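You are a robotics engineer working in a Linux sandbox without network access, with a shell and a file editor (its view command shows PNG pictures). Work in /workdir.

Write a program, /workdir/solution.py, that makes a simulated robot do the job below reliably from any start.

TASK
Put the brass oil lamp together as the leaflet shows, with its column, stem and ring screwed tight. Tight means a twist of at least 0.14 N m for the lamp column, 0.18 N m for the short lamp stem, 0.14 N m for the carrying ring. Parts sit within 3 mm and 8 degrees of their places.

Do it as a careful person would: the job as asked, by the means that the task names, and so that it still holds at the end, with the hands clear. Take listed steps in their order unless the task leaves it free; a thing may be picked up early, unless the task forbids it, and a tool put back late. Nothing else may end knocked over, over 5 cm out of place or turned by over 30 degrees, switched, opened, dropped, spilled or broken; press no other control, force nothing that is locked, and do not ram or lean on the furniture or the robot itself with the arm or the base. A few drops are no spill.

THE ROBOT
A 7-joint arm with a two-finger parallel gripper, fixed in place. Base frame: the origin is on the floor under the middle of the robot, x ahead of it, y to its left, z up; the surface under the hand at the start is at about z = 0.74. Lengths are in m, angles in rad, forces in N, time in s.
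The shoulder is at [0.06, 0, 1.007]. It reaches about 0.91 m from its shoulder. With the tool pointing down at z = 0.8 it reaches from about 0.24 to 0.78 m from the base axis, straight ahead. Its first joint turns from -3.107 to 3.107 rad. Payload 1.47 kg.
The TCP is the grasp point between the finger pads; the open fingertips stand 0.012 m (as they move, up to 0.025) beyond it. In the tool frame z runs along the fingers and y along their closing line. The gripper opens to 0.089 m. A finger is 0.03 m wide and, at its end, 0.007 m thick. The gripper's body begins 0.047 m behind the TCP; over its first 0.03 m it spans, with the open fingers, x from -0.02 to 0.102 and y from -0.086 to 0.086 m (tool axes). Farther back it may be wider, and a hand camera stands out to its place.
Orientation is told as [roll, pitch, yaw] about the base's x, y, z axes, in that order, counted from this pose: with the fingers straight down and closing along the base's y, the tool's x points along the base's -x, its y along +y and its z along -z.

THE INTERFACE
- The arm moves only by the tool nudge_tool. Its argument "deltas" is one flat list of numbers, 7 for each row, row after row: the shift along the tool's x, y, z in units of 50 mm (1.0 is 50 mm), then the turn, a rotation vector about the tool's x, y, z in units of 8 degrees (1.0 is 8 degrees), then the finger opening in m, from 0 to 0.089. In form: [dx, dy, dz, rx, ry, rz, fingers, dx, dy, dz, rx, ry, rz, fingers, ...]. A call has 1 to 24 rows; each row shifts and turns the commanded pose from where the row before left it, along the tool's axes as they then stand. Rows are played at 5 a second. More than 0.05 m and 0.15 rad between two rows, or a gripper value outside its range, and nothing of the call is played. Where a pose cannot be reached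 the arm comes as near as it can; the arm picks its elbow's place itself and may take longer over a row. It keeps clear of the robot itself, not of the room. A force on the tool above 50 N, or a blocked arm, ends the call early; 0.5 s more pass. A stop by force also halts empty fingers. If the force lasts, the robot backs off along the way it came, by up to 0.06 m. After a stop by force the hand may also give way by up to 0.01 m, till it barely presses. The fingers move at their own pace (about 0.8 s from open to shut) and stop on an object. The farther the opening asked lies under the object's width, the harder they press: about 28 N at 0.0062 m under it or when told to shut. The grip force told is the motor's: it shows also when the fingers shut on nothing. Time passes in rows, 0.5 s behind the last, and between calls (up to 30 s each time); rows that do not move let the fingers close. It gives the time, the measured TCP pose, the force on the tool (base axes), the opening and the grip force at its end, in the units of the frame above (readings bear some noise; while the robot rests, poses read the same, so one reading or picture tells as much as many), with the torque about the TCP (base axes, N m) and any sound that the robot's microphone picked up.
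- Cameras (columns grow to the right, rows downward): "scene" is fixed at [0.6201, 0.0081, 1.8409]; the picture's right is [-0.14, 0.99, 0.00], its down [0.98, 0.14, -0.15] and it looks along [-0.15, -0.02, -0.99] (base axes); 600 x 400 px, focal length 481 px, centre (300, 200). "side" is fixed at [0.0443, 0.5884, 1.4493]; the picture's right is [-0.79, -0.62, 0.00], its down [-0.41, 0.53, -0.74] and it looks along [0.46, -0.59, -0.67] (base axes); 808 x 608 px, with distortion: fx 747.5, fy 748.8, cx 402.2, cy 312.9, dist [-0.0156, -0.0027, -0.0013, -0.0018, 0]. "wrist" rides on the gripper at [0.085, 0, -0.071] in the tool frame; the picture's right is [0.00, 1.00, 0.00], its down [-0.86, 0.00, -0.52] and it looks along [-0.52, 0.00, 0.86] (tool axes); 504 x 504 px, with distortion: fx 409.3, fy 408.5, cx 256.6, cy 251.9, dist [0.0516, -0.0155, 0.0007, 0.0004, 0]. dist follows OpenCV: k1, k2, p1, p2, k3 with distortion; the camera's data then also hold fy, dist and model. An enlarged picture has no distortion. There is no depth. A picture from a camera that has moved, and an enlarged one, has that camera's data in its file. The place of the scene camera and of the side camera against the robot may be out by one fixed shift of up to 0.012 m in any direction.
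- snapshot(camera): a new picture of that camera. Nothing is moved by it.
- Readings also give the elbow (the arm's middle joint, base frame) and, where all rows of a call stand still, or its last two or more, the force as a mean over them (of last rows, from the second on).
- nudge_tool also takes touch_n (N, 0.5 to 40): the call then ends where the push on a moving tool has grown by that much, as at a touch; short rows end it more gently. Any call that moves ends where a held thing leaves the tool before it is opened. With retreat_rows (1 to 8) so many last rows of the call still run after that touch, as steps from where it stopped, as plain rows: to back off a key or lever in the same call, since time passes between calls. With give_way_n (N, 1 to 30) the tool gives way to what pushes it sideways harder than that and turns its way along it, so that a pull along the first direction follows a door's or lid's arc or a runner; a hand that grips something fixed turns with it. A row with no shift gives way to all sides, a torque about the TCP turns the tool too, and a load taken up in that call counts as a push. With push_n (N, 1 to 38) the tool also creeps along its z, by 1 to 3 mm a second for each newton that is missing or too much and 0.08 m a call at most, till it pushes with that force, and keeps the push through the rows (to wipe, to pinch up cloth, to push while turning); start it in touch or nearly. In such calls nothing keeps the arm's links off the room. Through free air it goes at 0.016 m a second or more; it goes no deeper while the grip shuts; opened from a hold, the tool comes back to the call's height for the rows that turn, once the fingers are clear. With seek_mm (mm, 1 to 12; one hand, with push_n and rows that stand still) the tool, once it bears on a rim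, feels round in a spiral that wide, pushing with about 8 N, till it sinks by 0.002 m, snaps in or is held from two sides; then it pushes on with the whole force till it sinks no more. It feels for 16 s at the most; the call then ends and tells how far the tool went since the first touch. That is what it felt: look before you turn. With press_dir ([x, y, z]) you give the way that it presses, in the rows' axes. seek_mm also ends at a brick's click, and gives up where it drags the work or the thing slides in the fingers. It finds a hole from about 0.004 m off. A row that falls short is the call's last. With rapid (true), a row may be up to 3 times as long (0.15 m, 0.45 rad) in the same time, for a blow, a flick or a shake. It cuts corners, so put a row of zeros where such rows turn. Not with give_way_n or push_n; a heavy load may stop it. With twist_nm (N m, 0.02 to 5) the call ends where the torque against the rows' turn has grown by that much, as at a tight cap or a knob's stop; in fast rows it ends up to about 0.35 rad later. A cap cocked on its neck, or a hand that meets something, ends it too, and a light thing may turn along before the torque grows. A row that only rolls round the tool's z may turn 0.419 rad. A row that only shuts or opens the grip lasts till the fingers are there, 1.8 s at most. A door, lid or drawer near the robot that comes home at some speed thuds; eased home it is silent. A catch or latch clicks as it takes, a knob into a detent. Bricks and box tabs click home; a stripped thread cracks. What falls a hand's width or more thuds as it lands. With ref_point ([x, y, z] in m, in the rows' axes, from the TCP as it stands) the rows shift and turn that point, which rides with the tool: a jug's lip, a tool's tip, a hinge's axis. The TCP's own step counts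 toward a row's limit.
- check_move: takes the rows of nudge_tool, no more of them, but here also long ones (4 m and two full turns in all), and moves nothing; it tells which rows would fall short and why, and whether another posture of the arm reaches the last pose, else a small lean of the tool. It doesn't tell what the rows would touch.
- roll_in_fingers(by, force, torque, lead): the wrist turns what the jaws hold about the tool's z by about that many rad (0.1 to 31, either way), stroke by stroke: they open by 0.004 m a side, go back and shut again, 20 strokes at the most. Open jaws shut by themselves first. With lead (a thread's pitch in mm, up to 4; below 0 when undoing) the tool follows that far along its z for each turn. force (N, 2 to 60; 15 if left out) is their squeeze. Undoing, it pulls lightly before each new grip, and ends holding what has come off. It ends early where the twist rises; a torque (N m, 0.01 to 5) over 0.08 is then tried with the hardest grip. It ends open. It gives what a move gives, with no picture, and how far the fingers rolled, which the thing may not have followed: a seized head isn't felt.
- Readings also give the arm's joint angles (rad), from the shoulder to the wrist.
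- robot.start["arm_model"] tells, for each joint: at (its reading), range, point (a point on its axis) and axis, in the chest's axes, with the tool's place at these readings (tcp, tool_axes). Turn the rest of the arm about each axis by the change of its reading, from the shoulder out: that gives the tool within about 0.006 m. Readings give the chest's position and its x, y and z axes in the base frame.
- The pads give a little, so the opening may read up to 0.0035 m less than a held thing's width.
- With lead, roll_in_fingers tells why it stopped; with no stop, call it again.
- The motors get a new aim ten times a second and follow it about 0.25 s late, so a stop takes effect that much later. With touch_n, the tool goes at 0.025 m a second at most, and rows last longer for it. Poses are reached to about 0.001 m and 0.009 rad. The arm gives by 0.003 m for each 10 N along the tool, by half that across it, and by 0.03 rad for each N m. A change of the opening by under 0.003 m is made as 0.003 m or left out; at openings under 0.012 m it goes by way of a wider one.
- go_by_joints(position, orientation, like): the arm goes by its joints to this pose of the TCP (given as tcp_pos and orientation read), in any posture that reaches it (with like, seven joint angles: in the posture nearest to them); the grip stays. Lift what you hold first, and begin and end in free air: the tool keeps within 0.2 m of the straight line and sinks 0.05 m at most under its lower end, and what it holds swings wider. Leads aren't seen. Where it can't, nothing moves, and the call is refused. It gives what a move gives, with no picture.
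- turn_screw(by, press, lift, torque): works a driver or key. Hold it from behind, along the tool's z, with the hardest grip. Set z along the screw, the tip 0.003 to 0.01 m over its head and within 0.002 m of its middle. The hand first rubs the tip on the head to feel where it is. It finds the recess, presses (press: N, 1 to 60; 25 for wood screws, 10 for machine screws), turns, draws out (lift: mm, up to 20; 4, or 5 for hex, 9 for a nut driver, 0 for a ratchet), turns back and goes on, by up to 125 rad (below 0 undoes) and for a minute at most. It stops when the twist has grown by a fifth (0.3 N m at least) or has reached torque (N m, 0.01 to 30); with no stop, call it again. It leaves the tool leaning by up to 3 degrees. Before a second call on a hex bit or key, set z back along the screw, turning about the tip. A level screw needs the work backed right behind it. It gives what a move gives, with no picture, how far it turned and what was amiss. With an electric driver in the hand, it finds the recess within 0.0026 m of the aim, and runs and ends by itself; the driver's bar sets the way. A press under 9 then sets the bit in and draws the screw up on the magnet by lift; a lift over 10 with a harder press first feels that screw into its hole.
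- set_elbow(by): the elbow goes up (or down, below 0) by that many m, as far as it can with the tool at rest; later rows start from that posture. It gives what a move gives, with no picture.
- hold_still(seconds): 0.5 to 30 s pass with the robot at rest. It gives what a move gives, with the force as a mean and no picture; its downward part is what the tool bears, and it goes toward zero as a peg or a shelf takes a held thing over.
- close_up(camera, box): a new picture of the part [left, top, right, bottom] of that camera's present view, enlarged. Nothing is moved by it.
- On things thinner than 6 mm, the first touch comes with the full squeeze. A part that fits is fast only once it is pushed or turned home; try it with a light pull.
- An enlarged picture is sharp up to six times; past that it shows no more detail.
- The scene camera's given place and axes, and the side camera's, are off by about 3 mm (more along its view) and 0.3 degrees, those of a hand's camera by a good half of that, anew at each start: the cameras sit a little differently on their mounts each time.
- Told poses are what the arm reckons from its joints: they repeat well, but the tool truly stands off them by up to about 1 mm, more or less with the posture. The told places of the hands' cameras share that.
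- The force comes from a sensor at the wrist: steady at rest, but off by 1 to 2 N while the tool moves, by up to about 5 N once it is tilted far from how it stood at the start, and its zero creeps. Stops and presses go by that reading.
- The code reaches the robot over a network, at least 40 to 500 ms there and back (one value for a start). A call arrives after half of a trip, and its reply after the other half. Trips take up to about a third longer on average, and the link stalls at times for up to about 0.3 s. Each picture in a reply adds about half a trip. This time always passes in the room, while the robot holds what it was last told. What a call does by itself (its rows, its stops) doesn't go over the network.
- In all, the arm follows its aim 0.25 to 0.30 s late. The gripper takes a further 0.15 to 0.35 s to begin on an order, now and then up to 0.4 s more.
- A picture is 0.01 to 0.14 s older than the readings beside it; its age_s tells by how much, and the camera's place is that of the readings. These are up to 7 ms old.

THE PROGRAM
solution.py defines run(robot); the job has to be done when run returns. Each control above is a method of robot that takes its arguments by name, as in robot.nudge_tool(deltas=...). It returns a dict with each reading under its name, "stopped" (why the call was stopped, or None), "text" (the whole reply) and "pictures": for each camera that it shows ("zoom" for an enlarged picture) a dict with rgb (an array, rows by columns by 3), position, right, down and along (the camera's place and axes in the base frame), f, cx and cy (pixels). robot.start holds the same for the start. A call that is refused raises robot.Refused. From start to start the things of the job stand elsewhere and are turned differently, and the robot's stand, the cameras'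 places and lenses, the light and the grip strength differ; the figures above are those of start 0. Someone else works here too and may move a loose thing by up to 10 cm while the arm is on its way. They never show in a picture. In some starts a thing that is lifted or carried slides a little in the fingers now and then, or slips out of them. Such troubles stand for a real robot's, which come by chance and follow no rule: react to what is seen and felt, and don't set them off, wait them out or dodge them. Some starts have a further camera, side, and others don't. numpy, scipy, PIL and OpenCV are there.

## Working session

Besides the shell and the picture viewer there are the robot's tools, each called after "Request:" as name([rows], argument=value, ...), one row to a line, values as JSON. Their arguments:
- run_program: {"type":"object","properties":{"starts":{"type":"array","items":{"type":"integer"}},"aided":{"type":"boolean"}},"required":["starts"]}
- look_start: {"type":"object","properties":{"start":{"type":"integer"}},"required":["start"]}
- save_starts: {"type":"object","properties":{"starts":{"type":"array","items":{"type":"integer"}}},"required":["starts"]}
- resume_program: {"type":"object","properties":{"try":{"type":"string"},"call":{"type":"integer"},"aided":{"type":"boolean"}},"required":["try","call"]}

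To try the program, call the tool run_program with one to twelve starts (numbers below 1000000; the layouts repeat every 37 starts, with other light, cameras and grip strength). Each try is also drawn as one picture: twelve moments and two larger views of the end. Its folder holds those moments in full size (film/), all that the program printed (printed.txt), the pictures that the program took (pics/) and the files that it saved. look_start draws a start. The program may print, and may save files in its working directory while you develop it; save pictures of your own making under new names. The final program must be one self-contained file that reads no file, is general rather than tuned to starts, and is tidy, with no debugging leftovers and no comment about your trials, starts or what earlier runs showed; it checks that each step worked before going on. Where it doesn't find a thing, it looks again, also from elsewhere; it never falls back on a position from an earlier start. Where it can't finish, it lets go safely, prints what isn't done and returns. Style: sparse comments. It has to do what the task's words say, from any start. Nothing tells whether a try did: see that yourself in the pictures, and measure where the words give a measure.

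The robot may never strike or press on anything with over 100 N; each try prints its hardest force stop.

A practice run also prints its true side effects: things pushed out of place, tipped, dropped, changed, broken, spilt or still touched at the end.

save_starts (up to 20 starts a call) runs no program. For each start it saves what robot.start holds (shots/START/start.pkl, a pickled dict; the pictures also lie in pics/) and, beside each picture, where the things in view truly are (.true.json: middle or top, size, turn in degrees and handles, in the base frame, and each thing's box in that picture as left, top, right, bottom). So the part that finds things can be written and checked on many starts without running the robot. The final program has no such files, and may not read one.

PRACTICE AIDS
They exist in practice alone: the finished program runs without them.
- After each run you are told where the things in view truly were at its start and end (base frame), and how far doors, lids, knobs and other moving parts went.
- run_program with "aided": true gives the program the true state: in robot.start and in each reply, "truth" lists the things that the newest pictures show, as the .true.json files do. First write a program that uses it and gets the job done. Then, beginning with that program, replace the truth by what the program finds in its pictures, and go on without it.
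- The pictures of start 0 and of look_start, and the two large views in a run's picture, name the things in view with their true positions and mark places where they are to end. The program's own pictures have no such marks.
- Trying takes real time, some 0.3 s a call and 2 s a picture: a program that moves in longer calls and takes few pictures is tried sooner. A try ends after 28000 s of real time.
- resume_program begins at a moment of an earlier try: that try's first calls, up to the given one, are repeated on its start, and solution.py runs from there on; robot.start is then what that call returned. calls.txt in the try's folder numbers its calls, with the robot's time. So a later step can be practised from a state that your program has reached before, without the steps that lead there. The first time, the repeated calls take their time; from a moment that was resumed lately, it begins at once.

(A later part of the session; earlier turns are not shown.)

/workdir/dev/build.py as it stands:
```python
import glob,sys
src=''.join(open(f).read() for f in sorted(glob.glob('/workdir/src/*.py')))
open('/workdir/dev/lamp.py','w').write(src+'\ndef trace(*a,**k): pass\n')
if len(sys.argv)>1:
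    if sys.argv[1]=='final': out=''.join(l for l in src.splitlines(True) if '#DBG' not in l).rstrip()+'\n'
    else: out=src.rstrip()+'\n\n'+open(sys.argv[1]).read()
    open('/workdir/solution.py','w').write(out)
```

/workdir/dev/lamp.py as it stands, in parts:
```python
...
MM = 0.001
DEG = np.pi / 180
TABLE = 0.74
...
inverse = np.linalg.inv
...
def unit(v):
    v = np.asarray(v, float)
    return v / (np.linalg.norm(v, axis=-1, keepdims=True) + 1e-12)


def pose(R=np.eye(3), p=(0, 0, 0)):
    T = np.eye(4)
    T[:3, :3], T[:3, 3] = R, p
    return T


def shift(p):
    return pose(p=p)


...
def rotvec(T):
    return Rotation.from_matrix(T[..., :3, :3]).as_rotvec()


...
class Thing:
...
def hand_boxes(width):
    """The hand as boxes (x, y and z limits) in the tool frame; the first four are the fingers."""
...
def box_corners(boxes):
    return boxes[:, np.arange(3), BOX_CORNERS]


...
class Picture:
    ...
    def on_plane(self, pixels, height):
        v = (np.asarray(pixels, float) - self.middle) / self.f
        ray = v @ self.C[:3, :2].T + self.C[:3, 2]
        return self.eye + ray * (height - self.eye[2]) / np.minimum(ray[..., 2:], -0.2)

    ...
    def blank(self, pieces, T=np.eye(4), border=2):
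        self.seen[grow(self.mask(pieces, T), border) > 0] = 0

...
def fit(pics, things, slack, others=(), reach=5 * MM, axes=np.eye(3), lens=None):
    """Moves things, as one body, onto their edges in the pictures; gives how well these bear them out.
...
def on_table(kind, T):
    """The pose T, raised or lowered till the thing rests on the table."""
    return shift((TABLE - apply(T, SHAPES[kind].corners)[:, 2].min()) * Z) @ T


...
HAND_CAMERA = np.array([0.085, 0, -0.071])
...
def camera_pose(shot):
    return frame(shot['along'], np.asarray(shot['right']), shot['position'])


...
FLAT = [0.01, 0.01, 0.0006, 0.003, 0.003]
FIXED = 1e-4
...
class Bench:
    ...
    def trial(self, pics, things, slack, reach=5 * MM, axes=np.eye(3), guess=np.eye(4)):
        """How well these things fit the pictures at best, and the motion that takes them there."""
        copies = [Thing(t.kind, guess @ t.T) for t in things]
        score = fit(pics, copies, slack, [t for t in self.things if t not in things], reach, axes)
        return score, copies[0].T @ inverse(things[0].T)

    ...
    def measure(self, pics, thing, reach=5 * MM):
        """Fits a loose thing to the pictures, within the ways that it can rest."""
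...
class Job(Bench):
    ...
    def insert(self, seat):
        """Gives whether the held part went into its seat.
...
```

```bash
cd /workdir && for f in $(ls -d runs/0[5-8]*_start*/trace.txt); do a=$(grep -m1 "locate foot" $f | cut -c1-90 | sed 's/.*locate foot//'); b=$(grep -m1 " lens " $f | sed 's/.*lens [0-9. ]*\[[^]]*\]//' | cut -c1-120); [ -n "$b" ] && echo "$(echo $f | cut -c6-18) $a | $b"; done | awk '!s[substr($1,5)]++' ; ls runs/083_start389/dbg | head -30
```

```text
058_start38/t  0.9154 [ 0.474 -0.226  0.76 ] 0.1053 #2 |  [ 0.526 -1.905 -1.997] [-0.159 -0.112 -0.216] [ 0.525 -0.221  0.74 ] [-0.002  0.     0.   ] [-0.92   0.153  0.619] 
058_start40/t  0.9643 [0.538 0.275 0.762] 0.05624 #2 |  [ 0.808  1.354 -0.378] [-0.078 -0.015 -0.064] [0.539 0.274 0.74 ] [ 0.003  0.004 -0.   ] [-0.76  -0.457  0.521] 
058_start41/t  0.9767 [0.613 0.257 0.765] 0.03752 #2 |  [ 0.351 -1.456  1.42 ] [-0.003  0.046 -0.055] [0.615 0.256 0.741] [-0.001  0.    -0.   ] [-0.513 -0.872  0.741] 
058_start42/t  0.9457 [0.636 0.38  0.759] 0.05508 #2 |  [ 0.421 -1.72  -2.552] [-0.212  0.128  0.166] [0.723 0.358 0.739] [-0.002  0.009  0.   ] [ 0.557 -0.913  0.754] 
058_start47/t  0.9591 [ 0.397 -0.038  0.761] 0.05848 #2 |  [ 0.228 -0.434 -1.475] [0.021 0.04  0.007] [ 0.397 -0.039  0.739] [-0.002  0.001  0.   ] [-0.11  -1.314  0.93 ] 
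058_start48/t  0.9446 [ 0.402 -0.221  0.763] 0.06831 #2 |  [-1.071  0.666  0.867] [ 0.235 -0.066  0.159] [ 0.4  -0.22  0.74] [ 0.005  0.008 -0.   ] [-0.542 -0.942  0.731] 
060_start43/t  0.9612 [ 0.477 -0.039  0.762] 0.01452 #3 |  [-0.465  1.457 -0.534] [-0.074  0.079 -0.044] [ 0.478 -0.041  0.74 ] [-0.002 -0.001 -0.   ] [ 0.931 -0.408  0.665] 
060_start45/t  0.9678 [ 0.519 -0.217  0.762] 0.05362 #2 |  [-2.096 -0.818 -1.161] [-0.104  0.146 -0.259] [ 0.518 -0.217  0.741] [ 0.008 -0.004 -0.   ] [-0.937  0.642  0.926] 
060_start53/t  0.9734 [ 0.397 -0.155  0.763] 0.1039 #2 |  [ 0.163 -1.529  0.267] [0.117 0.06  0.023] [ 0.365 -0.108  0.74 ] [-0.006  0.001 -0.   ] [ 0.831 -0.457  0.801] 
060_start55/t  0.9617 [0.536 0.163 0.765] 0.02856 #2 |  [-0.504  0.144  1.835] [-0.031 -0.162  0.418] [0.535 0.162 0.741] [-0.002  0.003 -0.   ] [ 0.355 -0.967  0.756] 
060_start77/t  0.9772 [0.54  0.272 0.761] 0.06015 #2 |  [-1.468 -0.847 -0.525] [ 0.128  0.118 -0.097] [0.54  0.274 0.74 ] [0.016 0.006 0.   ] [-1.207  0.128  0.865] 
060_start85/t  0.9596 [ 0.401 -0.22   0.762] 0.05462 #2 |  [-1.158  0.072 -0.305] [-0.064  0.171 -0.191] [ 0.401 -0.22   0.741] [ 0.004 -0.001 -0.   ] [-0.419  1.     0.8  ] 
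061_start20/t  0.9688 [0.542 0.396 0.757] 0.05109 #7 |  [-1.187 -1.579 -3.976] [-0.019 -0.02   0.138] [0.54  0.397 0.738] [0. 0. 0.] [-0.267  0.677  0.572] 
061_start21/t  0.9549 [0.579 0.406 0.761] 0.08503 #2 |  [-1.436  0.065 -0.588] [ 0.052 -0.035 -0.181] [0.578 0.407 0.739] [0.002 0.01  0.   ] [-0.98   0.238  0.43 ] 
061_start22/t  0.9515 [ 0.358 -0.158  0.762] 0.0677 #2 |  [-1.232 -0.583  0.749] [-0.125  0.112 -0.215] [ 0.357 -0.158  0.739] [ 0.006 -0.009 -0.   ] [-0.658  0.58   0.726] 
061_start23/t  0.9625 [0.537 0.17  0.763] 0.038 #2 |  [-1.101  0.352  0.316] [ 0.063 -0.038  0.03 ] [0.512 0.091 0.74 ] [-0.001 -0.002 -0.   ] [0.1   1.059 0.785] 
061_start24/t  0.9361 [0.555 0.305 0.761] 0.07629 #2 |  [-1.468  0.095 -1.03 ] [ 0.108 -0.043  0.127] [0.486 0.284 0.741] [ 0.011  0.01  -0.   ] [-0.538 -1.078  0.97 ] 
061_start25/t  0.9604 [0.515 0.243 0.763] 0.08475 #2 |  [-0.359  0.751  0.675] [ 0.112  0.275 -0.472] [0.516 0.244 0.741] [ 0.003 -0.003 -0.   ] [ 1.071 -0.105  0.585] 
062_start44/t  0.9636 [0.509 0.101 0.76 ] 0.03874 #2 |  [-0.627  0.926 -1.254] [ 0.051  0.03  -0.228] [0.509 0.101 0.739] [0.007 0.002 0.   ] [-1.2   -0.132  0.8  ] 
062_start59/t  0.9692 [ 0.357 -0.156  0.761] 0.07125 #2 |  [ 0.448  0.824 -0.955] [-0.03  -0.131  0.03 ] [ 0.357 -0.158  0.74 ] [-0.002 -0.005  0.   ] [0.542 0.7   0.507] 
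063_start57/t  0.9477 [0.54  0.397 0.76 ] 0.04515 #2 |  [ 0.513 -0.934 -1.532] [-0.135  0.021 -0.181] [0.54  0.397 0.74 ] [0.008 0.003 0.   ] [-0.899 -0.191  0.7  ] 
063_start58/t  0.947 [0.579 0.408 0.761] 0.05108 #2 |  [-1.567  0.85  -0.752] [ 0.079  0.089 -0.182] [0.578 0.408 0.739] [0.004 0.    0.   ] [-0.754  0.517  0.5  ] 
063_start60/t  0.9689 [0.537 0.168 0.761] 0.03799 #2 |  [ 0.212 -1.195 -0.86 ] [ 0.008 -0.051  0.103] [0.536 0.169 0.74 ] [0.004 0.008 0.   ] [-0.742  0.038  0.4  ] 
063_start61/t  0.9419 [0.552 0.305 0.761] 0.174 #2 |  [ 0.625 -0.439 -0.17 ] [0.021 0.306 0.039] [0.554 0.305 0.739] [-0.002 -0.006  0.   ] [ 0.446 -0.409  0.53 ] 
063_start62/t  0.9646 [0.517 0.243 0.766] 0.06488 #2 |  [-0.309 -0.127  3.746] [ 0.212  0.    -0.159] [0.516 0.244 0.741] [ 0.005  0.008 -0.   ] [-1.214 -0.307  0.985] 
063_start74/t  0.9571 [ 0.473 -0.072  0.762] 0.1547 #2 |  [-0.365  1.401  0.46 ] [ 0.038 -0.195  0.409] [ 0.473 -0.074  0.74 ] [ 0.002 -0.007 -0.   ] [-0.024  0.948  0.57 ] 
063_start75/t  0.9379 [ 0.473 -0.227  0.761] 0.1138 #2 |  [ 0.298 -0.163 -1.552] [-0.279  0.082  0.011] [ 0.474 -0.226  0.74 ] [ 0.001 -0.004  0.   ] [0.4   0.696 0.531] 
063_start76/t  0.9364 [ 0.527 -0.216  0.763] 0.08161 #2 |  [0.331 0.36  0.025] [ 0.028  0.243 -0.177] [ 0.527 -0.218  0.741] [-0.004 -0.002 -0.   ] [ 0.169 -0.83   0.63 ] 
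063_start78/t  0.9561 [0.613 0.258 0.761] 0.08789 #2 |  [ 1.219 -1.22  -1.099] [-0.004  0.198  0.104] [0.706 0.279 0.739] [0.006 0.004 0.   ] [-0.812 -0.002  0.53 ] 
063_start79/t  0.947 [0.637 0.378 0.763] 0.05929 #2 |  [-1.138 -0.466 -0.296] [-0.038  0.011 -0.112] [0.636 0.379 0.741] [ 0.002  0.004 -0.   ] [ 0.97  -0.206  0.826] 
063_start83/t  0.9411 [0.564 0.094 0.762] 0.02184 #2 |  [-1.134  0.925  0.004] [-0.051 -0.031  0.206] [0.565 0.095 0.74 ] [-0.001 -0.002 -0.   ] [-1.01   0.331  0.971] 
063_start86/t  0.9533 [ 0.56  -0.026  0.762] 0.07365 #2 |  [ 0.09  -0.038 -0.082] [-0.027 -0.157  0.125] [ 0.559 -0.026  0.74 ] [-0.002  0.007 -0.   ] [-1.02  -0.448  0.785] 
073_start112/  0.9335 [ 0.476 -0.226  0.764] 0.09644 #2 |  [0.622 0.389 0.537] [0.125 0.145 0.3  ] [ 0.475 -0.225  0.741] [-0.    -0.002 -0.   ] [-0.671  0.776  0.8  ] 
073_start116/  0.9309 [0.636 0.378 0.765] 0.04674 #2 |  [-2.265  0.754  2.986] [ 0.051  0.266 -0.35 ] [0.635 0.379 0.741] [-0.004 -0.003 -0.   ] [ 0.699 -0.801  0.67 ] 
073_start123/  0.9617 [ 0.559 -0.029  0.761] 0.07428 #3 |  [ 0.289 -1.943  0.047] [-0.132  0.05   0.065] [ 0.559 -0.028  0.739] [0.007 0.001 0.   ] [-0.951 -0.169  0.768] 
073_start96/t  0.9774 [ 0.355 -0.157  0.758] 0.08983 #2 |  [ 1.287 -1.227 -3.302] [-0.301  0.117 -0.107] [ 0.357 -0.158  0.739] [0.011 0.009 0.   ] [-1.341 -0.154  1.   ] 
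073_start97/t  0.9769 [0.535 0.168 0.76 ] 0.05044 #3 |  [ 2.057 -0.489 -2.614] [-0.176 -0.127  0.169] [0.536 0.168 0.74 ] [0.01  0.008 0.   ] [-1.043 -0.412  0.756] 
075_start30/t  0.9584 [0.63  0.28  0.759] 0.0754 #2 |  [-0.784 -1.467 -1.768] [ 0.012 -0.039 -0.079] [0.63  0.282 0.739] [0.01  0.002 0.   ] [-0.355  0.929  0.82 ] 
083_start379/  0.9572 [0.563 0.094 0.765] 0.04515 #3 |  [0.621 0.78  2.59 ] [ 0.114  0.039 -0.117] [0.564 0.095 0.741] [ 0.01   0.004 -0.   ] [-1.016 -0.061  0.666] 
083_start389/  0.9744 [ 0.455 -0.014  0.769] 0.1271 #2 |  [0.736 3.108 1.078] [-0.233 -0.007 -0.035] [ 0.455 -0.013  0.747] [0. 0. 0.] [ 0.708 -0.316  0.63 ] 
001_survey;missing.jpg
002.pkl
002_locate_foot.jpg
003.pkl
003_locate_column.jpg
004.pkl
004_pick_column.jpg
005.pkl
005_hold_column.jpg
006.pkl
006_hold_column.jpg
007.pkl
007_hold_column.jpg
008.pkl
008_target.jpg
```

```bash
cd /workdir && cat runs/083_start389/pics/022_zoom.json; echo; cat runs/083_start389/pics/000_wrist.json; echo; ls runs/083_start389/pics | head -70 | tr '\n' ' '; ls shots | wc -l; ls shots/0 shots/0/pics
```

```text
{"position": [0.4517, -0.0191, 1.0629], "right": [-0.8653, 0.5012, 0.0032], "down": [0.5012, 0.8653, -0.0035], "along": [-0.0046, -0.0014, -1.0], "f": 415.4, "cx": 256.0, "cy": 252.1, "age_s": 0.035}
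{"position": [0.2974, -0.088, 1.1558], "right": [0.0022, 1.0, -0.0006], "down": [0.856, -0.0016, 0.5169], "along": [0.5169, -0.0017, -0.856], "f": 409.3, "cx": 256.6, "cy": 251.9, "fy": 408.5, "dist": [0.0516, -0.0155, 0.0007, 0.0004, 0], "model": "radial", "age_s": 0.032}
000_scene.json 000_scene.png 000_side.json 000_side.png 000_wrist.json 000_wrist.png 002_zoom.json 002_zoom.png 003_zoom.json 003_zoom.png 004_zoom.json 004_zoom.png 005_zoom.json 005_zoom.png 009_zoom.json 009_zoom.png 010_zoom.json 010_zoom.png 011_zoom.json 011_zoom.png 012_zoom.json 012_zoom.png 016_zoom.json 016_zoom.png 017_zoom.json 017_zoom.png 018_zoom.json 018_zoom.png 019_zoom.json 019_zoom.png 022_zoom.json 022_zoom.png 024_zoom.json 024_zoom.png 025_zoom.json 025_zoom.png 029_zoom.json 029_zoom.png 032_zoom.json 032_zoom.png 036_zoom.json 036_zoom.png 038_zoom.json 038_zoom.png 041_zoom.json 041_zoom.png 043_zoom.json 043_zoom.png 044_zoom.json 044_zoom.png 049_zoom.json 049_zoom.png 055_zoom.json 055_zoom.png 060_zoom.json 060_zoom.png 061_zoom.json 061_zoom.png 063_zoom.json 063_zoom.png 065_zoom.json 065_zoom.png 088_zoom.json 088_zoom.png 089_zoom.json 089_zoom.png 092_zoom.json 092_zoom.png 094_zoom.json 094_zoom.png 20
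shots/0:
pics
start.pkl

shots/0/pics:
000_scene.json
000_scene.png
000_scene.true.json
000_side.json
000_side.png
000_side.true.json
000_wrist.json
000_wrist.png
000_wrist.true.json
```

```bash
cd /workdir && cat > dev/tcal.py <<'E'
import sys,glob,json,re,os
sys.path.insert(0,'/workdir/dev')
from lamp import *
from multiprocessing import Pool
np.set_printoptions(precision=2,suppress=True,linewidth=200)
def load(d):
    w=json.load(open(d+'/pics/000_wrist.json'))
    out=[]
    for f in sorted(glob.glob(d+'/pics/*_zoom.json'),key=lambda f:int(os.path.basename(f).split('_')[0])):
        j=json.load(open(f))
        if j['position'][2]<1.5: out.append((cv2.imread(f[:-4]+'png')[:,:,::-1].copy(),j))
        if len(out)==8: break
    return out
MOUNT=pose(np.c_[[0,1,0],unit([-0.856,0,-0.517]),unit([-0.517,0,0.856])],HAND_CAMERA)
def pics_of(raw,err):
    out=[]
    for rgb,j in raw:
        C=camera_pose(j); p=Picture(rgb,C,j['f'],j['cx'],j['cy'])
        p.blank(box_corners(hand_boxes(0.0887)[:8]),C@inverse(MOUNT),int(0.008*p.f)+1)
        p.C=shift(-0.0007*Z)@C@shift(-np.asarray(err)*MM)
        out.append(p)
    return out
class B(Bench):
    def __init__(s): s.things=[]
def old(b,foot,pics):
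    told=pics[0].C
    s=fit(pics,[foot],[0.005,0.005,0.0003,1e-3,1e-3,FIXED],lens=[0.001]*3+[0.004]*3)
    return s,inverse(told)@pics[0].C
def new(b,foot,pics):
    told=pics[0].C
    down=on_table('foot',foot.T)
    s=0
    way=(down-foot.T)[2,3]/told[2,2]
    for p in pics: p.C=p.C@shift(way*Z)
    foot.T=shift(way*told[:3,2])@foot.T
    s=fit(pics,[foot],[0.005,0.005,0.0003,1e-3,1e-3,FIXED],reach=8*MM,lens=[0.0015]*3+[0.004]*3)
    return s,inverse(told)@pics[0].C
def one(a):
    d,err,name=a
    raw=load(d); P=pics_of(raw,err)
    # foot's rough place: where the close picture looks at
    p=pics_of(raw,(0,0,0))[2]; c=p.on_plane(np.array(p.rgb.shape[1::-1])/2,0.762)
    foot=Thing('foot',shift([c[0],c[1],TABLE])); b=B()
    m0,_=b.trial([P[0]],[foot],[0.02,0.02,0.0003,1e-3,1e-3,FIXED],0.022)
    m1,mo=b.trial([P[0]],[foot],[0.02,0.02,0.005,1e-3,1e-3,FIXED],0.022)
    s1=b.measure([P[1]],foot,7*MM); s2=b.measure([P[2]],foot); z=foot.T[2,3]
    each=min(b.trial([p],[foot],FLAT+[FIXED],4*MM)[0] for p in P[2:])
    s,L=globals()[name](b,foot,P[2:])
    return d[5:],err,np.array([m0,m1,s1,s2,each,s]),(z-TABLE)*1000,L[:3,3]*1000-err,rotvec(L)/DEG,(foot.T[:3,3]-[0,0,TABLE])*1000
if __name__=='__main__':
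    name=sys.argv[1]; errs=eval(sys.argv[2]); ds=sorted(sum([glob.glob(g) for g in sys.argv[3:]],[]))
    with Pool(os.cpu_count()) as pool:
        for r in pool.imap(one,[(d,e,name) for d in ds for e in errs]): print(r[0],r[1],r[2],'%.1f'%r[3],*r[4:],flush=True)
E
python3 dev/build.py; nproc; time OMP_NUM_THREADS=1 python3 dev/tcal.py old "[(0,0,0),(0,0,-7),(0,0,7)]" runs/083_start389 runs/082_start38[68] runs/083_start379;  OMP_NUM_THREADS=1 python3 dev/tcal.py new "[(0,0,0),(0,0,-7),(0,0,7)]" runs/083_start389 runs/082_start38[68] runs/083_start379
```

```text
2
082_start386 (0, 0, 0) [0.92 0.93 0.95 0.96 0.94 0.96] -1.9 [ 0.84 -0.31 -2.5 ] [ 0.06  0.3  -0.14] [ 392.88 -154.24    0.14]
082_start386 (0, 0, -7) [0.6  0.92 0.58 0.96 0.94 0.84] -8.1 [ 0.96 -4.25  4.5 ] [ 0.14  0.26 -0.08] [ 392.87 -154.28   -8.01]
082_start386 (0, 0, 7) [0.5  0.92 0.93 0.96 0.94 0.96] 4.9 [ 0.93  1.21 -4.02] [ 0.23  0.28 -0.15] [ 392.83 -154.35    2.02]
082_start388 (0, 0, 0) [0.95 0.95 0.93 0.98 0.94 0.97] -0.4 [-0.98  0.34 -0.97] [-0.02  0.08 -0.2 ] [533.99 160.82   0.54]
082_start388 (0, 0, -7) [0.67 0.95 0.66 0.98 0.94 0.85] -6.8 [-0.62 -3.29  5.29] [ 0.02 -0.04 -0.  ] [534.   160.81  -6.76]
082_start388 (0, 0, 7) [0.43 0.95 0.94 0.98 0.94 0.87] 6.4 [-0.46  3.38 -5.97] [-0.01 -0.1   0.08] [533.99 160.8    6.4 ]
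083_start379 (0, 0, 0) [0.95 0.95 0.91 0.96 0.92 0.95] 2.9 [0.52 0.74 2.59] [ 0.1   0.08 -0.19] [563.04  94.64   0.5 ]
083_start379 (0, 0, -7) [0.95 0.95 0.91 0.96 0.92 0.96] -3.9 [ 0.42 -0.71  4.08] [-0.05  0.1  -0.2 ] [563.03  94.75  -1.3 ]
083_start379 (0, 0, 7) [0.35 0.95 0.34 0.38 0.25 0.96] 0.5 [0.49 0.37 2.93] [ 0.06  0.08 -0.2 ] [563.04  94.67   0.03]
083_start389 (0, 0, 0) [0.41 0.97 0.95 0.97 0.96 0.85] 6.9 [0.73 3.12 1.08] [-0.23 -0.01 -0.03] [455.59 -12.99   6.7 ]
083_start389 (0, 0, -7) [0.97 0.97 0.95 0.97 0.96 0.97] 0.1 [ 1.1  -0.11  6.62] [-0.21 -0.14  0.19] [455.57 -13.01   0.28]
083_start389 (0, 0, 7) [0.33 0.97 0.33 0.32 0.22 0.97] 0.7 [1.08 0.14 6.28] [-0.19 -0.14  0.2 ] [455.57 -12.99   0.62]
082_start386 (0, 0, 0) [0.92 0.93 0.95 0.96 0.94 0.96] -1.9 [ 0.87  0.11 -2.92] [ 0.11  0.29 -0.15] [ 392.86 -154.27    0.67]
082_start386 (0, 0, -7) [0.6  0.92 0.58 0.96 0.94 0.96] -8.1 [ 0.87  0.1  -2.91] [ 0.11  0.29 -0.15] [ 392.86 -154.27    0.66]
082_start386 (0, 0, 7) [0.5  0.92 0.93 0.96 0.94 0.96] 4.9 [ 0.87  0.11 -2.92] [ 0.11  0.29 -0.15] [ 392.86 -154.27    0.67]
082_start388 (0, 0, 0) [0.95 0.95 0.93 0.98 0.94 0.97] -0.4 [-0.98  0.42 -1.06] [-0.01  0.08 -0.21] [533.99 160.81   0.64]
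082_start388 (0, 0, -7) [0.67 0.95 0.66 0.98 0.94 0.97] -6.8 [-0.99  0.42 -1.05] [-0.02  0.08 -0.21] [533.99 160.82   0.64]
082_start388 (0, 0, 7) [0.43 0.95 0.94 0.98 0.94 0.97] 6.4 [-0.99  0.42 -1.06] [-0.01  0.08 -0.21] [534.   160.81   0.65]
083_start379 (0, 0, 0) [0.95 0.95 0.91 0.96 0.92 0.96] 2.9 [0.48 0.15 3.2 ] [ 0.04  0.09 -0.2 ] [563.04  94.69  -0.23]
083_start379 (0, 0, -7) [0.95 0.95 0.91 0.96 0.92 0.96] -3.9 [0.48 0.15 3.2 ] [ 0.04  0.09 -0.2 ] [563.04  94.69  -0.24]
083_start379 (0, 0, 7) [0.35 0.95 0.34 0.38 0.25 0.96] 0.5 [0.49 0.21 3.13] [ 0.04  0.09 -0.2 ] [563.04  94.68  -0.17]
083_start389 (0, 0, 0) [0.41 0.97 0.95 0.97 0.96 0.97] 6.9 [ 1.11 -0.1   6.61] [-0.21 -0.14  0.19] [455.57 -13.01   0.29]
083_start389 (0, 0, -7) [0.97 0.97 0.95 0.97 0.96 0.97] 0.1 [ 1.11 -0.1   6.61] [-0.21 -0.14  0.19] [455.57 -13.01   0.29]
083_start389 (0, 0, 7) [0.33 0.97 0.33 0.32 0.22 0.97] 0.7 [ 1.09 -0.07  6.53] [-0.21 -0.14  0.2 ] [455.56 -13.01   0.34]
real	0m3.557s
user	0m5.324s
sys	0m0.356s
```

```bash
cd /workdir && sed -n 36,125p runs/081_start379/calls.txt | awk '{printf "%s %s %s | ", $1,$2,$4} NR%6==0{print ""}'; OMP_NUM_THREADS=1 python3 dev/tcal.py old "[(0,0,0)]" runs/081_start379;  OMP_NUM_THREADS=1 python3 dev/tcal.py new "[(0,0,0)]" runs/081_start379; sed -n '/lens/,/NOTE tight/p' runs/083_start379/trace.txt | cut -c1-230 | head -60
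```

```text
36 56.6 close_up | 37 56.8 close_up | 38 60.7 nudge_tool | 39 63.2 go_by_joints | 40 63.3 close_up | 41 64.2 nudge_tool | 
42 66.9 nudge_tool | 43 68.8 nudge_tool | 44 70.7 nudge_tool | 45 70.8 close_up | 46 72.8 go_by_joints | 47 77.7 go_by_joints | 
48 78.7 go_by_joints | 49 78.8 close_up | 50 78.9 close_up | 51 80.4 nudge_tool | 52 80.5 close_up | 53 80.7 close_up | 
54 82.2 nudge_tool | 55 83.5 nudge_tool | 56 85.3 nudge_tool | 57 101.8 nudge_tool | 58 104.0 nudge_tool | 59 104.9 nudge_tool | 
60 106.7 nudge_tool | 61 108.2 nudge_tool | 62 110.3 go_by_joints | 63 112.4 go_by_joints | 64 113.8 go_by_joints | 65 115.6 nudge_tool | 
66 117.2 nudge_tool | 67 119.1 nudge_tool | 68 121.1 nudge_tool | 69 122.8 nudge_tool | 70 124.6 go_by_joints | 71 124.7 close_up | 
72 124.8 close_up | 73 127.7 go_by_joints | 74 127.7 close_up | 75 127.9 close_up | 76 129.4 nudge_tool | 77 130.4 go_by_joints | 
78 133.3 go_by_joints | 79 135.1 go_by_joints | 80 136.9 nudge_tool | 81 138.8 nudge_tool | 82 140.4 nudge_tool | 83 144.8 nudge_tool | 
84 146.4 nudge_tool | 85 150.1 nudge_tool | 86 150.9 nudge_tool | 87 152.5 nudge_tool | 88 156.8 nudge_tool | 89 158.2 nudge_tool | 
90 161.9 nudge_tool | 91 162.7 nudge_tool | 92 164.3 nudge_tool | 93 166.4 nudge_tool | 94 168.2 nudge_tool | 95 169.8 go_by_joints | 
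96 169.9 close_up | 97 170.1 close_up | 98 172.8 go_by_joints | 99 172.9 close_up | 100 173.0 close_up | 101 174.5 nudge_tool | 
102 176.3 go_by_joints | 103 179.8 go_by_joints | 104 181.5 go_by_joints | 105 183.4 nudge_tool | 106 185.0 nudge_tool | 107 186.4 nudge_tool | 
108 191.5 nudge_tool | 109 193.3 nudge_tool | 110 197.0 nudge_tool | 111 197.8 nudge_tool | 112 199.5 nudge_tool | 113 201.7 nudge_tool | 
114 203.1 nudge_tool | 115 204.2 nudge_tool | 116 205.4 nudge_tool | 117 207.0 nudge_tool | 118 208.1 nudge_tool | 119 209.3 nudge_tool | 
120 210.6 nudge_tool | 121 211.8 nudge_tool | 122 213.0 nudge_tool | 123 214.1 nudge_tool | 124 215.8 nudge_tool | 125 217.4 nudge_tool | 
081_start379 (0, 0, 0) [0.93 0.94 0.93 0.95 0.91 0.95] 3.2 [1.03 1.55 2.18] [ 0.23 -0.04 -0.24] [563.13  94.64   0.93]
081_start379 (0, 0, 0) [0.93 0.94 0.93 0.95 0.91 0.95] 3.2 [1.   0.93 2.83] [ 0.17 -0.03 -0.24] [563.12  94.68   0.16]
  51.0 c35 lens [0.957 0.97  0.968 0.924 0.957 0.962] [0.621 0.78  2.59 ] [ 0.114  0.039 -0.117] [0.564 0.095 0.741] [ 0.01   0.004 -0.   ] [-1.016 -0.061  0.666] 
  51.0 c35 -- 
  51.0 c35 -- 
  51.0 c35 -- 
  51.0 c35 -- 
  51.0 c35 -- 
  51.0 c35 -- 
  51.0 c35 -- 
  51.0 c35 -- 
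  51.0 c35 -- 
  51.0 c35 -- 
  55.2 c37 doubtful [] #4
  55.2 c38 locate column 0.8879 [ 0.668 -0.31   0.76 ] 105.1 #5
  55.2 c38 plan column 6.192 13 
  62.1 c41 pick column 0.9317 [ 0.106 -0.284  0.146] lean 24.49 [0.    0.014] 0.035 [-0.67   1.159  0.126  0.674  0.244  1.546  0.089] #6
  67.9 c44 shut 0.0345 27.9 [ 0.1  0.7 -0.6] [ 0.072 -0.11   0.89 ] 
  69.8 c46 hold column 0.968 0.968 [ 0.144 -0.224  0.106] [0.006 0.313 0.401] 0.0345 #7
  69.8 c46 -- 
  77.7 c51 hold column 0.9754 0.9754 [ 0.203  0.007 -0.195] [0.005 0.176 0.022] 0.0345 #8
  79.5 c54 hold column 0.9858 0.9858 [ 0.071  0.02  -0.061] [ 0.004 -0.038  0.016] 0.0345 #9
  79.5 c54 target 0.974 [-0.123 -0.047  0.063] [-0. -0.  0.] [-0.358  0.922  0.038  1.656  1.196  1.758 -2.611] #10
  83.8 c57 stopped: stopped in row 5: the force on the tool changed by as much as was asked; the commanded pos [-0.2  2.5 -5.5] [0.29 0.02 0.01] 
  83.8 c57 sink True 8.483 [-0.2  2.5 -5.5] [0.29 0.02 0.01] [0.324 0.004] 
 101.7 c58 SEEK 8.483 0.1761 [-4.492 -3.125  0.176] None 
 106.6 c61 -- 
 123.0 c69 twist 5.5 5.497 [0.34 0.07 0.03] [4.1 1.5 0. ] [565.   95.6 855.4] 0.0309 2.567 
 135.7 c74 twist 5.357 5.351 [-0.07  0.01  0.02] [-4.3 -1.2  2.9] [563.6  94.8 854.8] 0.0315 2.555 
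 149.1 c79 twist 5.36 5.357 [ 0.   -0.02  0.02] [-0.6  2.4 -0.2] [564.1  95.3 853.5] 0.0321 2.56 
 159.6 c84 stopped: stopped in row 9: the torque grew by the amount asked; the commanded pose is now the measu [ 1.5 -0.1  0. ] [-0.02  0.   -0.14] 
 159.6 c84 twist 5.35 2.417 [-0.02  0.   -0.14] [ 1.5 -0.1  0. ] [561.9  94.3 853.1] 0.0321 -0.216 
 167.1 c90 twist 0.04 0.032 [0.   0.1  0.15] [-1.9  0.1  3.7] [563.5  94.5 852.6] 0.0321 -0.19 
 168.4 c91 twist 0.04 0.04 [-0.01  0.07  0.17] [-2.   0.2  3.7] [563.5  94.5 852.6] 0.0321 -0.152 
 169.6 c92 twist 0.04 0.041 [0.   0.07 0.19] [-2.   0.3  3.8] [563.5  94.4 852.6] 0.0321 -0.11 
 170.9 c93 twist 0.04 0.038 [0.02 0.06 0.22] [-2.1  0.2  3.8] [563.5  94.3 852.6] 0.0321 -0.075 
 172.1 c94 twist 0.04 0.034 [0.   0.08 0.23] [-2.   0.3  3.7] [563.5  94.3 852.6] 0.0321 -0.042 
 172.1 c94 NOTE tight column True 0.189 0 [0.15 0.17 0.19 0.22 0.23] 
```

```bash
cd /workdir && cat > solution.py <<'E'
def run(robot):
    s = robot.start
    print({k: s[k] for k in ('time_s', 'tcp_pos', 'orientation', 'ft_force', 'wrist_torque', 'grip_width', 'grip_force', 'stopped') if k in s})
    r = robot.snapshot(camera='wrist')
    print([(t) for t in r.get('truth', []) if 'column' in str(t) or 'foot' in str(t)])
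E
```

```text
(no output)
```

Request:
resume_program(try="081_start379", call=67, aided=true)

```text
start 379: the program ran to its end; ended at 119 s after 1 calls; force stops 0; side effects: lamp column is still touched; picture: runs/084_start379/film.png
truly, at the start (base frame, m): lamp foot middle [0.564, 0.095, 0.762], turned 174.0 degrees; four-beaked oil font middle [0.355, 0.329, 0.758], turned 89.0 degrees; wick holder middle [0.548, 0.266, 0.758], turned -176.0 degrees; wick holder middle [0.497, 0.419, 0.758], turned 157.0 degrees; wick holder middle [0.606, 0.247, 0.758], turned 131.0 degrees; wick holder middle [0.651, 0.498, 0.758], turned -146.0 degrees; font lid middle [0.38, 0.554, 0.75], turned -55.0 degrees; lamp shade middle [0.439, -0.065, 0.793], turned -98.0 degrees; lamp shade middle [0.426, -0.154, 0.793], turned -98.0 degrees; lamp column middle [0.668, -0.31, 0.76], turned -114.0 degrees; short lamp stem middle [0.663, -0.02, 0.753], turned -115.0 degrees; carrying ring middle [0.322, -0.242, 0.748], turned -72.0 degrees; wick block middle [0.59, 0.38, 0.749], turned -90.0 degrees; leaflet middle [0.83, 0.156, 0.873], turned -89.0 degrees; shade block middle [0.433, -0.109, 0.751], turned -98.0 degrees
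truly, at the end (base frame, m): lamp foot middle [0.56, 0.09, 0.762], turned 174.0 degrees; four-beaked oil font middle [0.355, 0.329, 0.758], turned 89.0 degrees; wick holder middle [0.548, 0.266, 0.758], turned -176.0 degrees; wick holder middle [0.497, 0.419, 0.758], turned 157.0 degrees; wick holder middle [0.606, 0.247, 0.758], turned 131.0 degrees; wick holder middle [0.651, 0.498, 0.758], turned -146.0 degrees; font lid middle [0.38, 0.554, 0.75], turned -55.0 degrees; lamp shade middle [0.439, -0.065, 0.793], turned -98.0 degrees; lamp shade middle [0.426, -0.154, 0.793], turned -98.0 degrees; lamp column middle [0.56, 0.09, 0.839], turned -62.0 degrees; short lamp stem middle [0.663, -0.02, 0.753], turned -115.0 degrees; carrying ring middle [0.322, -0.242, 0.748], turned -72.0 degrees; shade block middle [0.433, -0.109, 0.751], turned -98.0 degrees; leaflet middle [0.83, 0.156, 0.873], turned -89.0 degrees; peg board middle [0.653, -0.182, 0.751], turned -84.0 degrees; wick block middle [0.59, 0.38, 0.749], turned -90.0 degrees
': 119.1, 'tcp_pos': [0.5641, 0.0888, 0.8608], 'orientation': [-0.005, -0.003, -0.26], 'ft_force': [-5.4, -9.1, 8.9], 'wrist_torque': [-0.16, 0.16, 0.03], 'grip_width': 0.0081, 'grip_force': 28.1, 'stopped': None}
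[{'name': 'lamp foot', 'centre': [0.56, 0.09, 0.762], 'size': [0.148, 0.148, 0.044], 'yaw': 174.0, 'tilt': 0, 'foot_top_z': [0.74, 0.784]}, {'name': 'four-beaked oil font', 'centre': [0.355, 0.329, 0.758], 'size': [0.144, 0.131, 0.036], 'yaw': 89.0, 'tilt': 0, 'foot_top_z': [0.74, 0.776]}, {'name': 'wick holder', 'centre': [0.548, 0.266, 0.758], 'size': [0.015, 0.015, 0.037], 'yaw': -176.0, 'tilt': 0, 'foot_top_z': [0.74, 0.777]}, {'name': 'wick holder', 'centre': [0.497, 0.419, 0.758], 'size': [0.015, 0.015, 0.037], 'yaw': 157.0, 'tilt': 0, 'foot_top_z': [0.74, 0.777]}, {'name': 'wick holder', 'centre': [0.606, 0.247, 0.758], 'size': [0.015, 0.015, 0.037], 'yaw': 131.0, 'tilt': 0, 'foot_top_z': [0.74, 0.777]}, {'name': 'wick holder', 'centre': [0.651, 0.498, 0.758], 'size': [0.015, 0.015, 0.037], 'yaw': -146.0, 'tilt': 0, 'foot_top_z': [0.74, 0.777]}, {'name': 'font lid', 'centre': [0.38, 0.554, 0.75], 'size': [0.082, 0.082, 0.02], 'yaw': -55.0, 'tilt': 0, 'foot_top_z': [0.74, 0.76]}, {'name': 'lamp shade', 'centre': [0.439, -0.065, 0.793], 'size': [0.056, 0.005, 0.095], 'yaw': -98.0, 'tilt': 0, 'foot_top_z': [0.746, 0.841]}, {'name': 'lamp shade', 'centre': [0.426, -0.154, 0.793], 'size': [0.056, 0.005, 0.095], 'yaw': -98.0, 'tilt': 0, 'foot_top_z': [0.746, 0.841]}, {'name': 'lamp column', 'centre': [0.56, 0.09, 0.839], 'size': [0.035, 0.035, 0.126], 'yaw': -62.0, 'tilt': 0, 'foot_top_z': [0.776, 0.902]}, {'name': 'short lamp stem', 'centre': [0.663, -0.02, 0.753], 'size': [0.027, 0.027, 0.062], 'yaw': -115.0, 'tilt': 88, 'foot_top_z': [0.736, 0.771]}, {'name': 'carrying ring', 'centre': [0.322, -0.242, 0.748], 'size': [0.05, 0.022, 0.067], 'yaw': -72.0, 'tilt': 99, 'foot_top_z': [0.732, 0.764]}, {'name': 'shade block', 'centre': [0.433, -0.109, 0.751], 'size': [0.14,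 0.05, 0.022], 'yaw': -98.0, 'tilt': 0, 'foot_top_z': [0.74, 0.762]}, {'name': 'leaflet', 'centre': [0.83, 0.156, 0.873], 'size': [0.42, 0.193, 0.265], 'yaw': -89.0, 'tilt': 0, 'foot_top_z': [0.74, 1.005]}, {'name': 'peg board', 'centre': [0.653, -0.182, 0.751], 'size': [0.22, 0.06, 0.023], 'yaw': -84.0, 'tilt': 0, 'foot_top_z': [0.74, 0.763]}, {'name': 'wick block', 'centre': [0.59, 0.38, 0.749], 'size': [0.17, 0.044, 0.019], 'yaw': -90.0, 'tilt': 0, 'foot_top_z': [0.74, 0.759]}]
```

Request:
resume_program(try="081_start379", call=92, aided=true)

```text
start 379: the program ran to its end; ended at 165 s after 1 calls; force stops 0; side effects: lamp column is still touched; picture: runs/085_start379/film.png
truly, at the start (base frame, m): lamp foot middle [0.564, 0.095, 0.762], turned 174.0 degrees; four-beaked oil font middle [0.355, 0.329, 0.758], turned 89.0 degrees; wick holder middle [0.548, 0.266, 0.758], turned -176.0 degrees; wick holder middle [0.497, 0.419, 0.758], turned 157.0 degrees; wick holder middle [0.606, 0.247, 0.758], turned 131.0 degrees; wick holder middle [0.651, 0.498, 0.758], turned -146.0 degrees; font lid middle [0.38, 0.554, 0.75], turned -55.0 degrees; lamp shade middle [0.439, -0.065, 0.793], turned -98.0 degrees; lamp shade middle [0.426, -0.154, 0.793], turned -98.0 degrees; lamp column middle [0.668, -0.31, 0.76], turned -114.0 degrees; short lamp stem middle [0.663, -0.02, 0.753], turned -115.0 degrees; carrying ring middle [0.322, -0.242, 0.748], turned -72.0 degrees; wick block middle [0.59, 0.38, 0.749], turned -90.0 degrees; leaflet middle [0.83, 0.156, 0.873], turned -89.0 degrees; shade block middle [0.433, -0.109, 0.751], turned -98.0 degrees
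truly, at the end (base frame, m): lamp foot middle [0.56, 0.09, 0.762], turned 174.0 degrees; four-beaked oil font middle [0.355, 0.329, 0.758], turned 89.0 degrees; wick holder middle [0.548, 0.266, 0.758], turned -176.0 degrees; wick holder middle [0.497, 0.419, 0.758], turned 157.0 degrees; wick holder middle [0.606, 0.247, 0.758], turned 131.0 degrees; wick holder middle [0.651, 0.498, 0.758], turned -146.0 degrees; font lid middle [0.38, 0.554, 0.75], turned -55.0 degrees; lamp shade middle [0.439, -0.065, 0.793], turned -98.0 degrees; lamp shade middle [0.426, -0.154, 0.793], turned -98.0 degrees; lamp column middle [0.56, 0.09, 0.837], turned 35.0 degrees; short lamp stem middle [0.663, -0.02, 0.753], turned -115.0 degrees; carrying ring middle [0.322, -0.242, 0.748], turned -72.0 degrees; shade block middle [0.433, -0.109, 0.751], turned -98.0 degrees; leaflet middle [0.83, 0.156, 0.873], turned -89.0 degrees; peg board middle [0.653, -0.182, 0.751], turned -84.0 degrees; wick block middle [0.59, 0.38, 0.749], turned -90.0 degrees
me_s': 164.3, 'tcp_pos': [0.5613, 0.0891, 0.8612], 'orientation': [0.005, -0.007, -0.364], 'ft_force': [-1.1, -0.5, 7.9], 'wrist_torque': [-0.04, 0.06, 0.0], 'grip_width': 0.0081, 'grip_force': 28.1, 'stopped': None}
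[{'name': 'lamp foot', 'centre': [0.56, 0.09, 0.762], 'size': [0.148, 0.148, 0.044], 'yaw': 174.0, 'tilt': 0, 'foot_top_z': [0.74, 0.784]}, {'name': 'four-beaked oil font', 'centre': [0.355, 0.329, 0.758], 'size': [0.144, 0.131, 0.036], 'yaw': 89.0, 'tilt': 0, 'foot_top_z': [0.74, 0.776]}, {'name': 'wick holder', 'centre': [0.548, 0.266, 0.758], 'size': [0.015, 0.015, 0.037], 'yaw': -176.0, 'tilt': 0, 'foot_top_z': [0.74, 0.777]}, {'name': 'wick holder', 'centre': [0.497, 0.419, 0.758], 'size': [0.015, 0.015, 0.037], 'yaw': 157.0, 'tilt': 0, 'foot_top_z': [0.74, 0.777]}, {'name': 'wick holder', 'centre': [0.606, 0.247, 0.758], 'size': [0.015, 0.015, 0.037], 'yaw': 131.0, 'tilt': 0, 'foot_top_z': [0.74, 0.777]}, {'name': 'wick holder', 'centre': [0.651, 0.498, 0.758], 'size': [0.015, 0.015, 0.037], 'yaw': -146.0, 'tilt': 0, 'foot_top_z': [0.74, 0.777]}, {'name': 'font lid', 'centre': [0.38, 0.554, 0.75], 'size': [0.082, 0.082, 0.02], 'yaw': -55.0, 'tilt': 0, 'foot_top_z': [0.74, 0.76]}, {'name': 'lamp shade', 'centre': [0.439, -0.065, 0.793], 'size': [0.056, 0.005, 0.095], 'yaw': -98.0, 'tilt': 0, 'foot_top_z': [0.746, 0.841]}, {'name': 'lamp shade', 'centre': [0.426, -0.154, 0.793], 'size': [0.056, 0.005, 0.095], 'yaw': -98.0, 'tilt': 0, 'foot_top_z': [0.746, 0.841]}, {'name': 'lamp column', 'centre': [0.56, 0.09, 0.837], 'size': [0.035, 0.035, 0.126], 'yaw': 35.0, 'tilt': 0, 'foot_top_z': [0.774, 0.9]}, {'name': 'short lamp stem', 'centre': [0.663, -0.02, 0.753], 'size': [0.027, 0.027, 0.062], 'yaw': -115.0, 'tilt': 88, 'foot_top_z': [0.736, 0.771]}, {'name': 'carrying ring', 'centre': [0.322, -0.242, 0.748], 'size': [0.05, 0.022, 0.067], 'yaw': -72.0, 'tilt': 99, 'foot_top_z': [0.732, 0.764]}, {'name': 'shade block', 'centre': [0.433, -0.109, 0.751], 'size': [0.14, 0.05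, 0.022], 'yaw': -98.0, 'tilt': 0, 'foot_top_z': [0.74, 0.762]}, {'name': 'leaflet', 'centre': [0.83, 0.156, 0.873], 'size': [0.42, 0.193, 0.265], 'yaw': -89.0, 'tilt': 0, 'foot_top_z': [0.74, 1.005]}, {'name': 'peg board', 'centre': [0.653, -0.182, 0.751], 'size': [0.22, 0.06, 0.023], 'yaw': -84.0, 'tilt': 0, 'foot_top_z': [0.74, 0.763]}, {'name': 'wick block', 'centre': [0.59, 0.38, 0.749], 'size': [0.17, 0.044, 0.019], 'yaw': -90.0, 'tilt': 0, 'foot_top_z': [0.74, 0.759]}]
```

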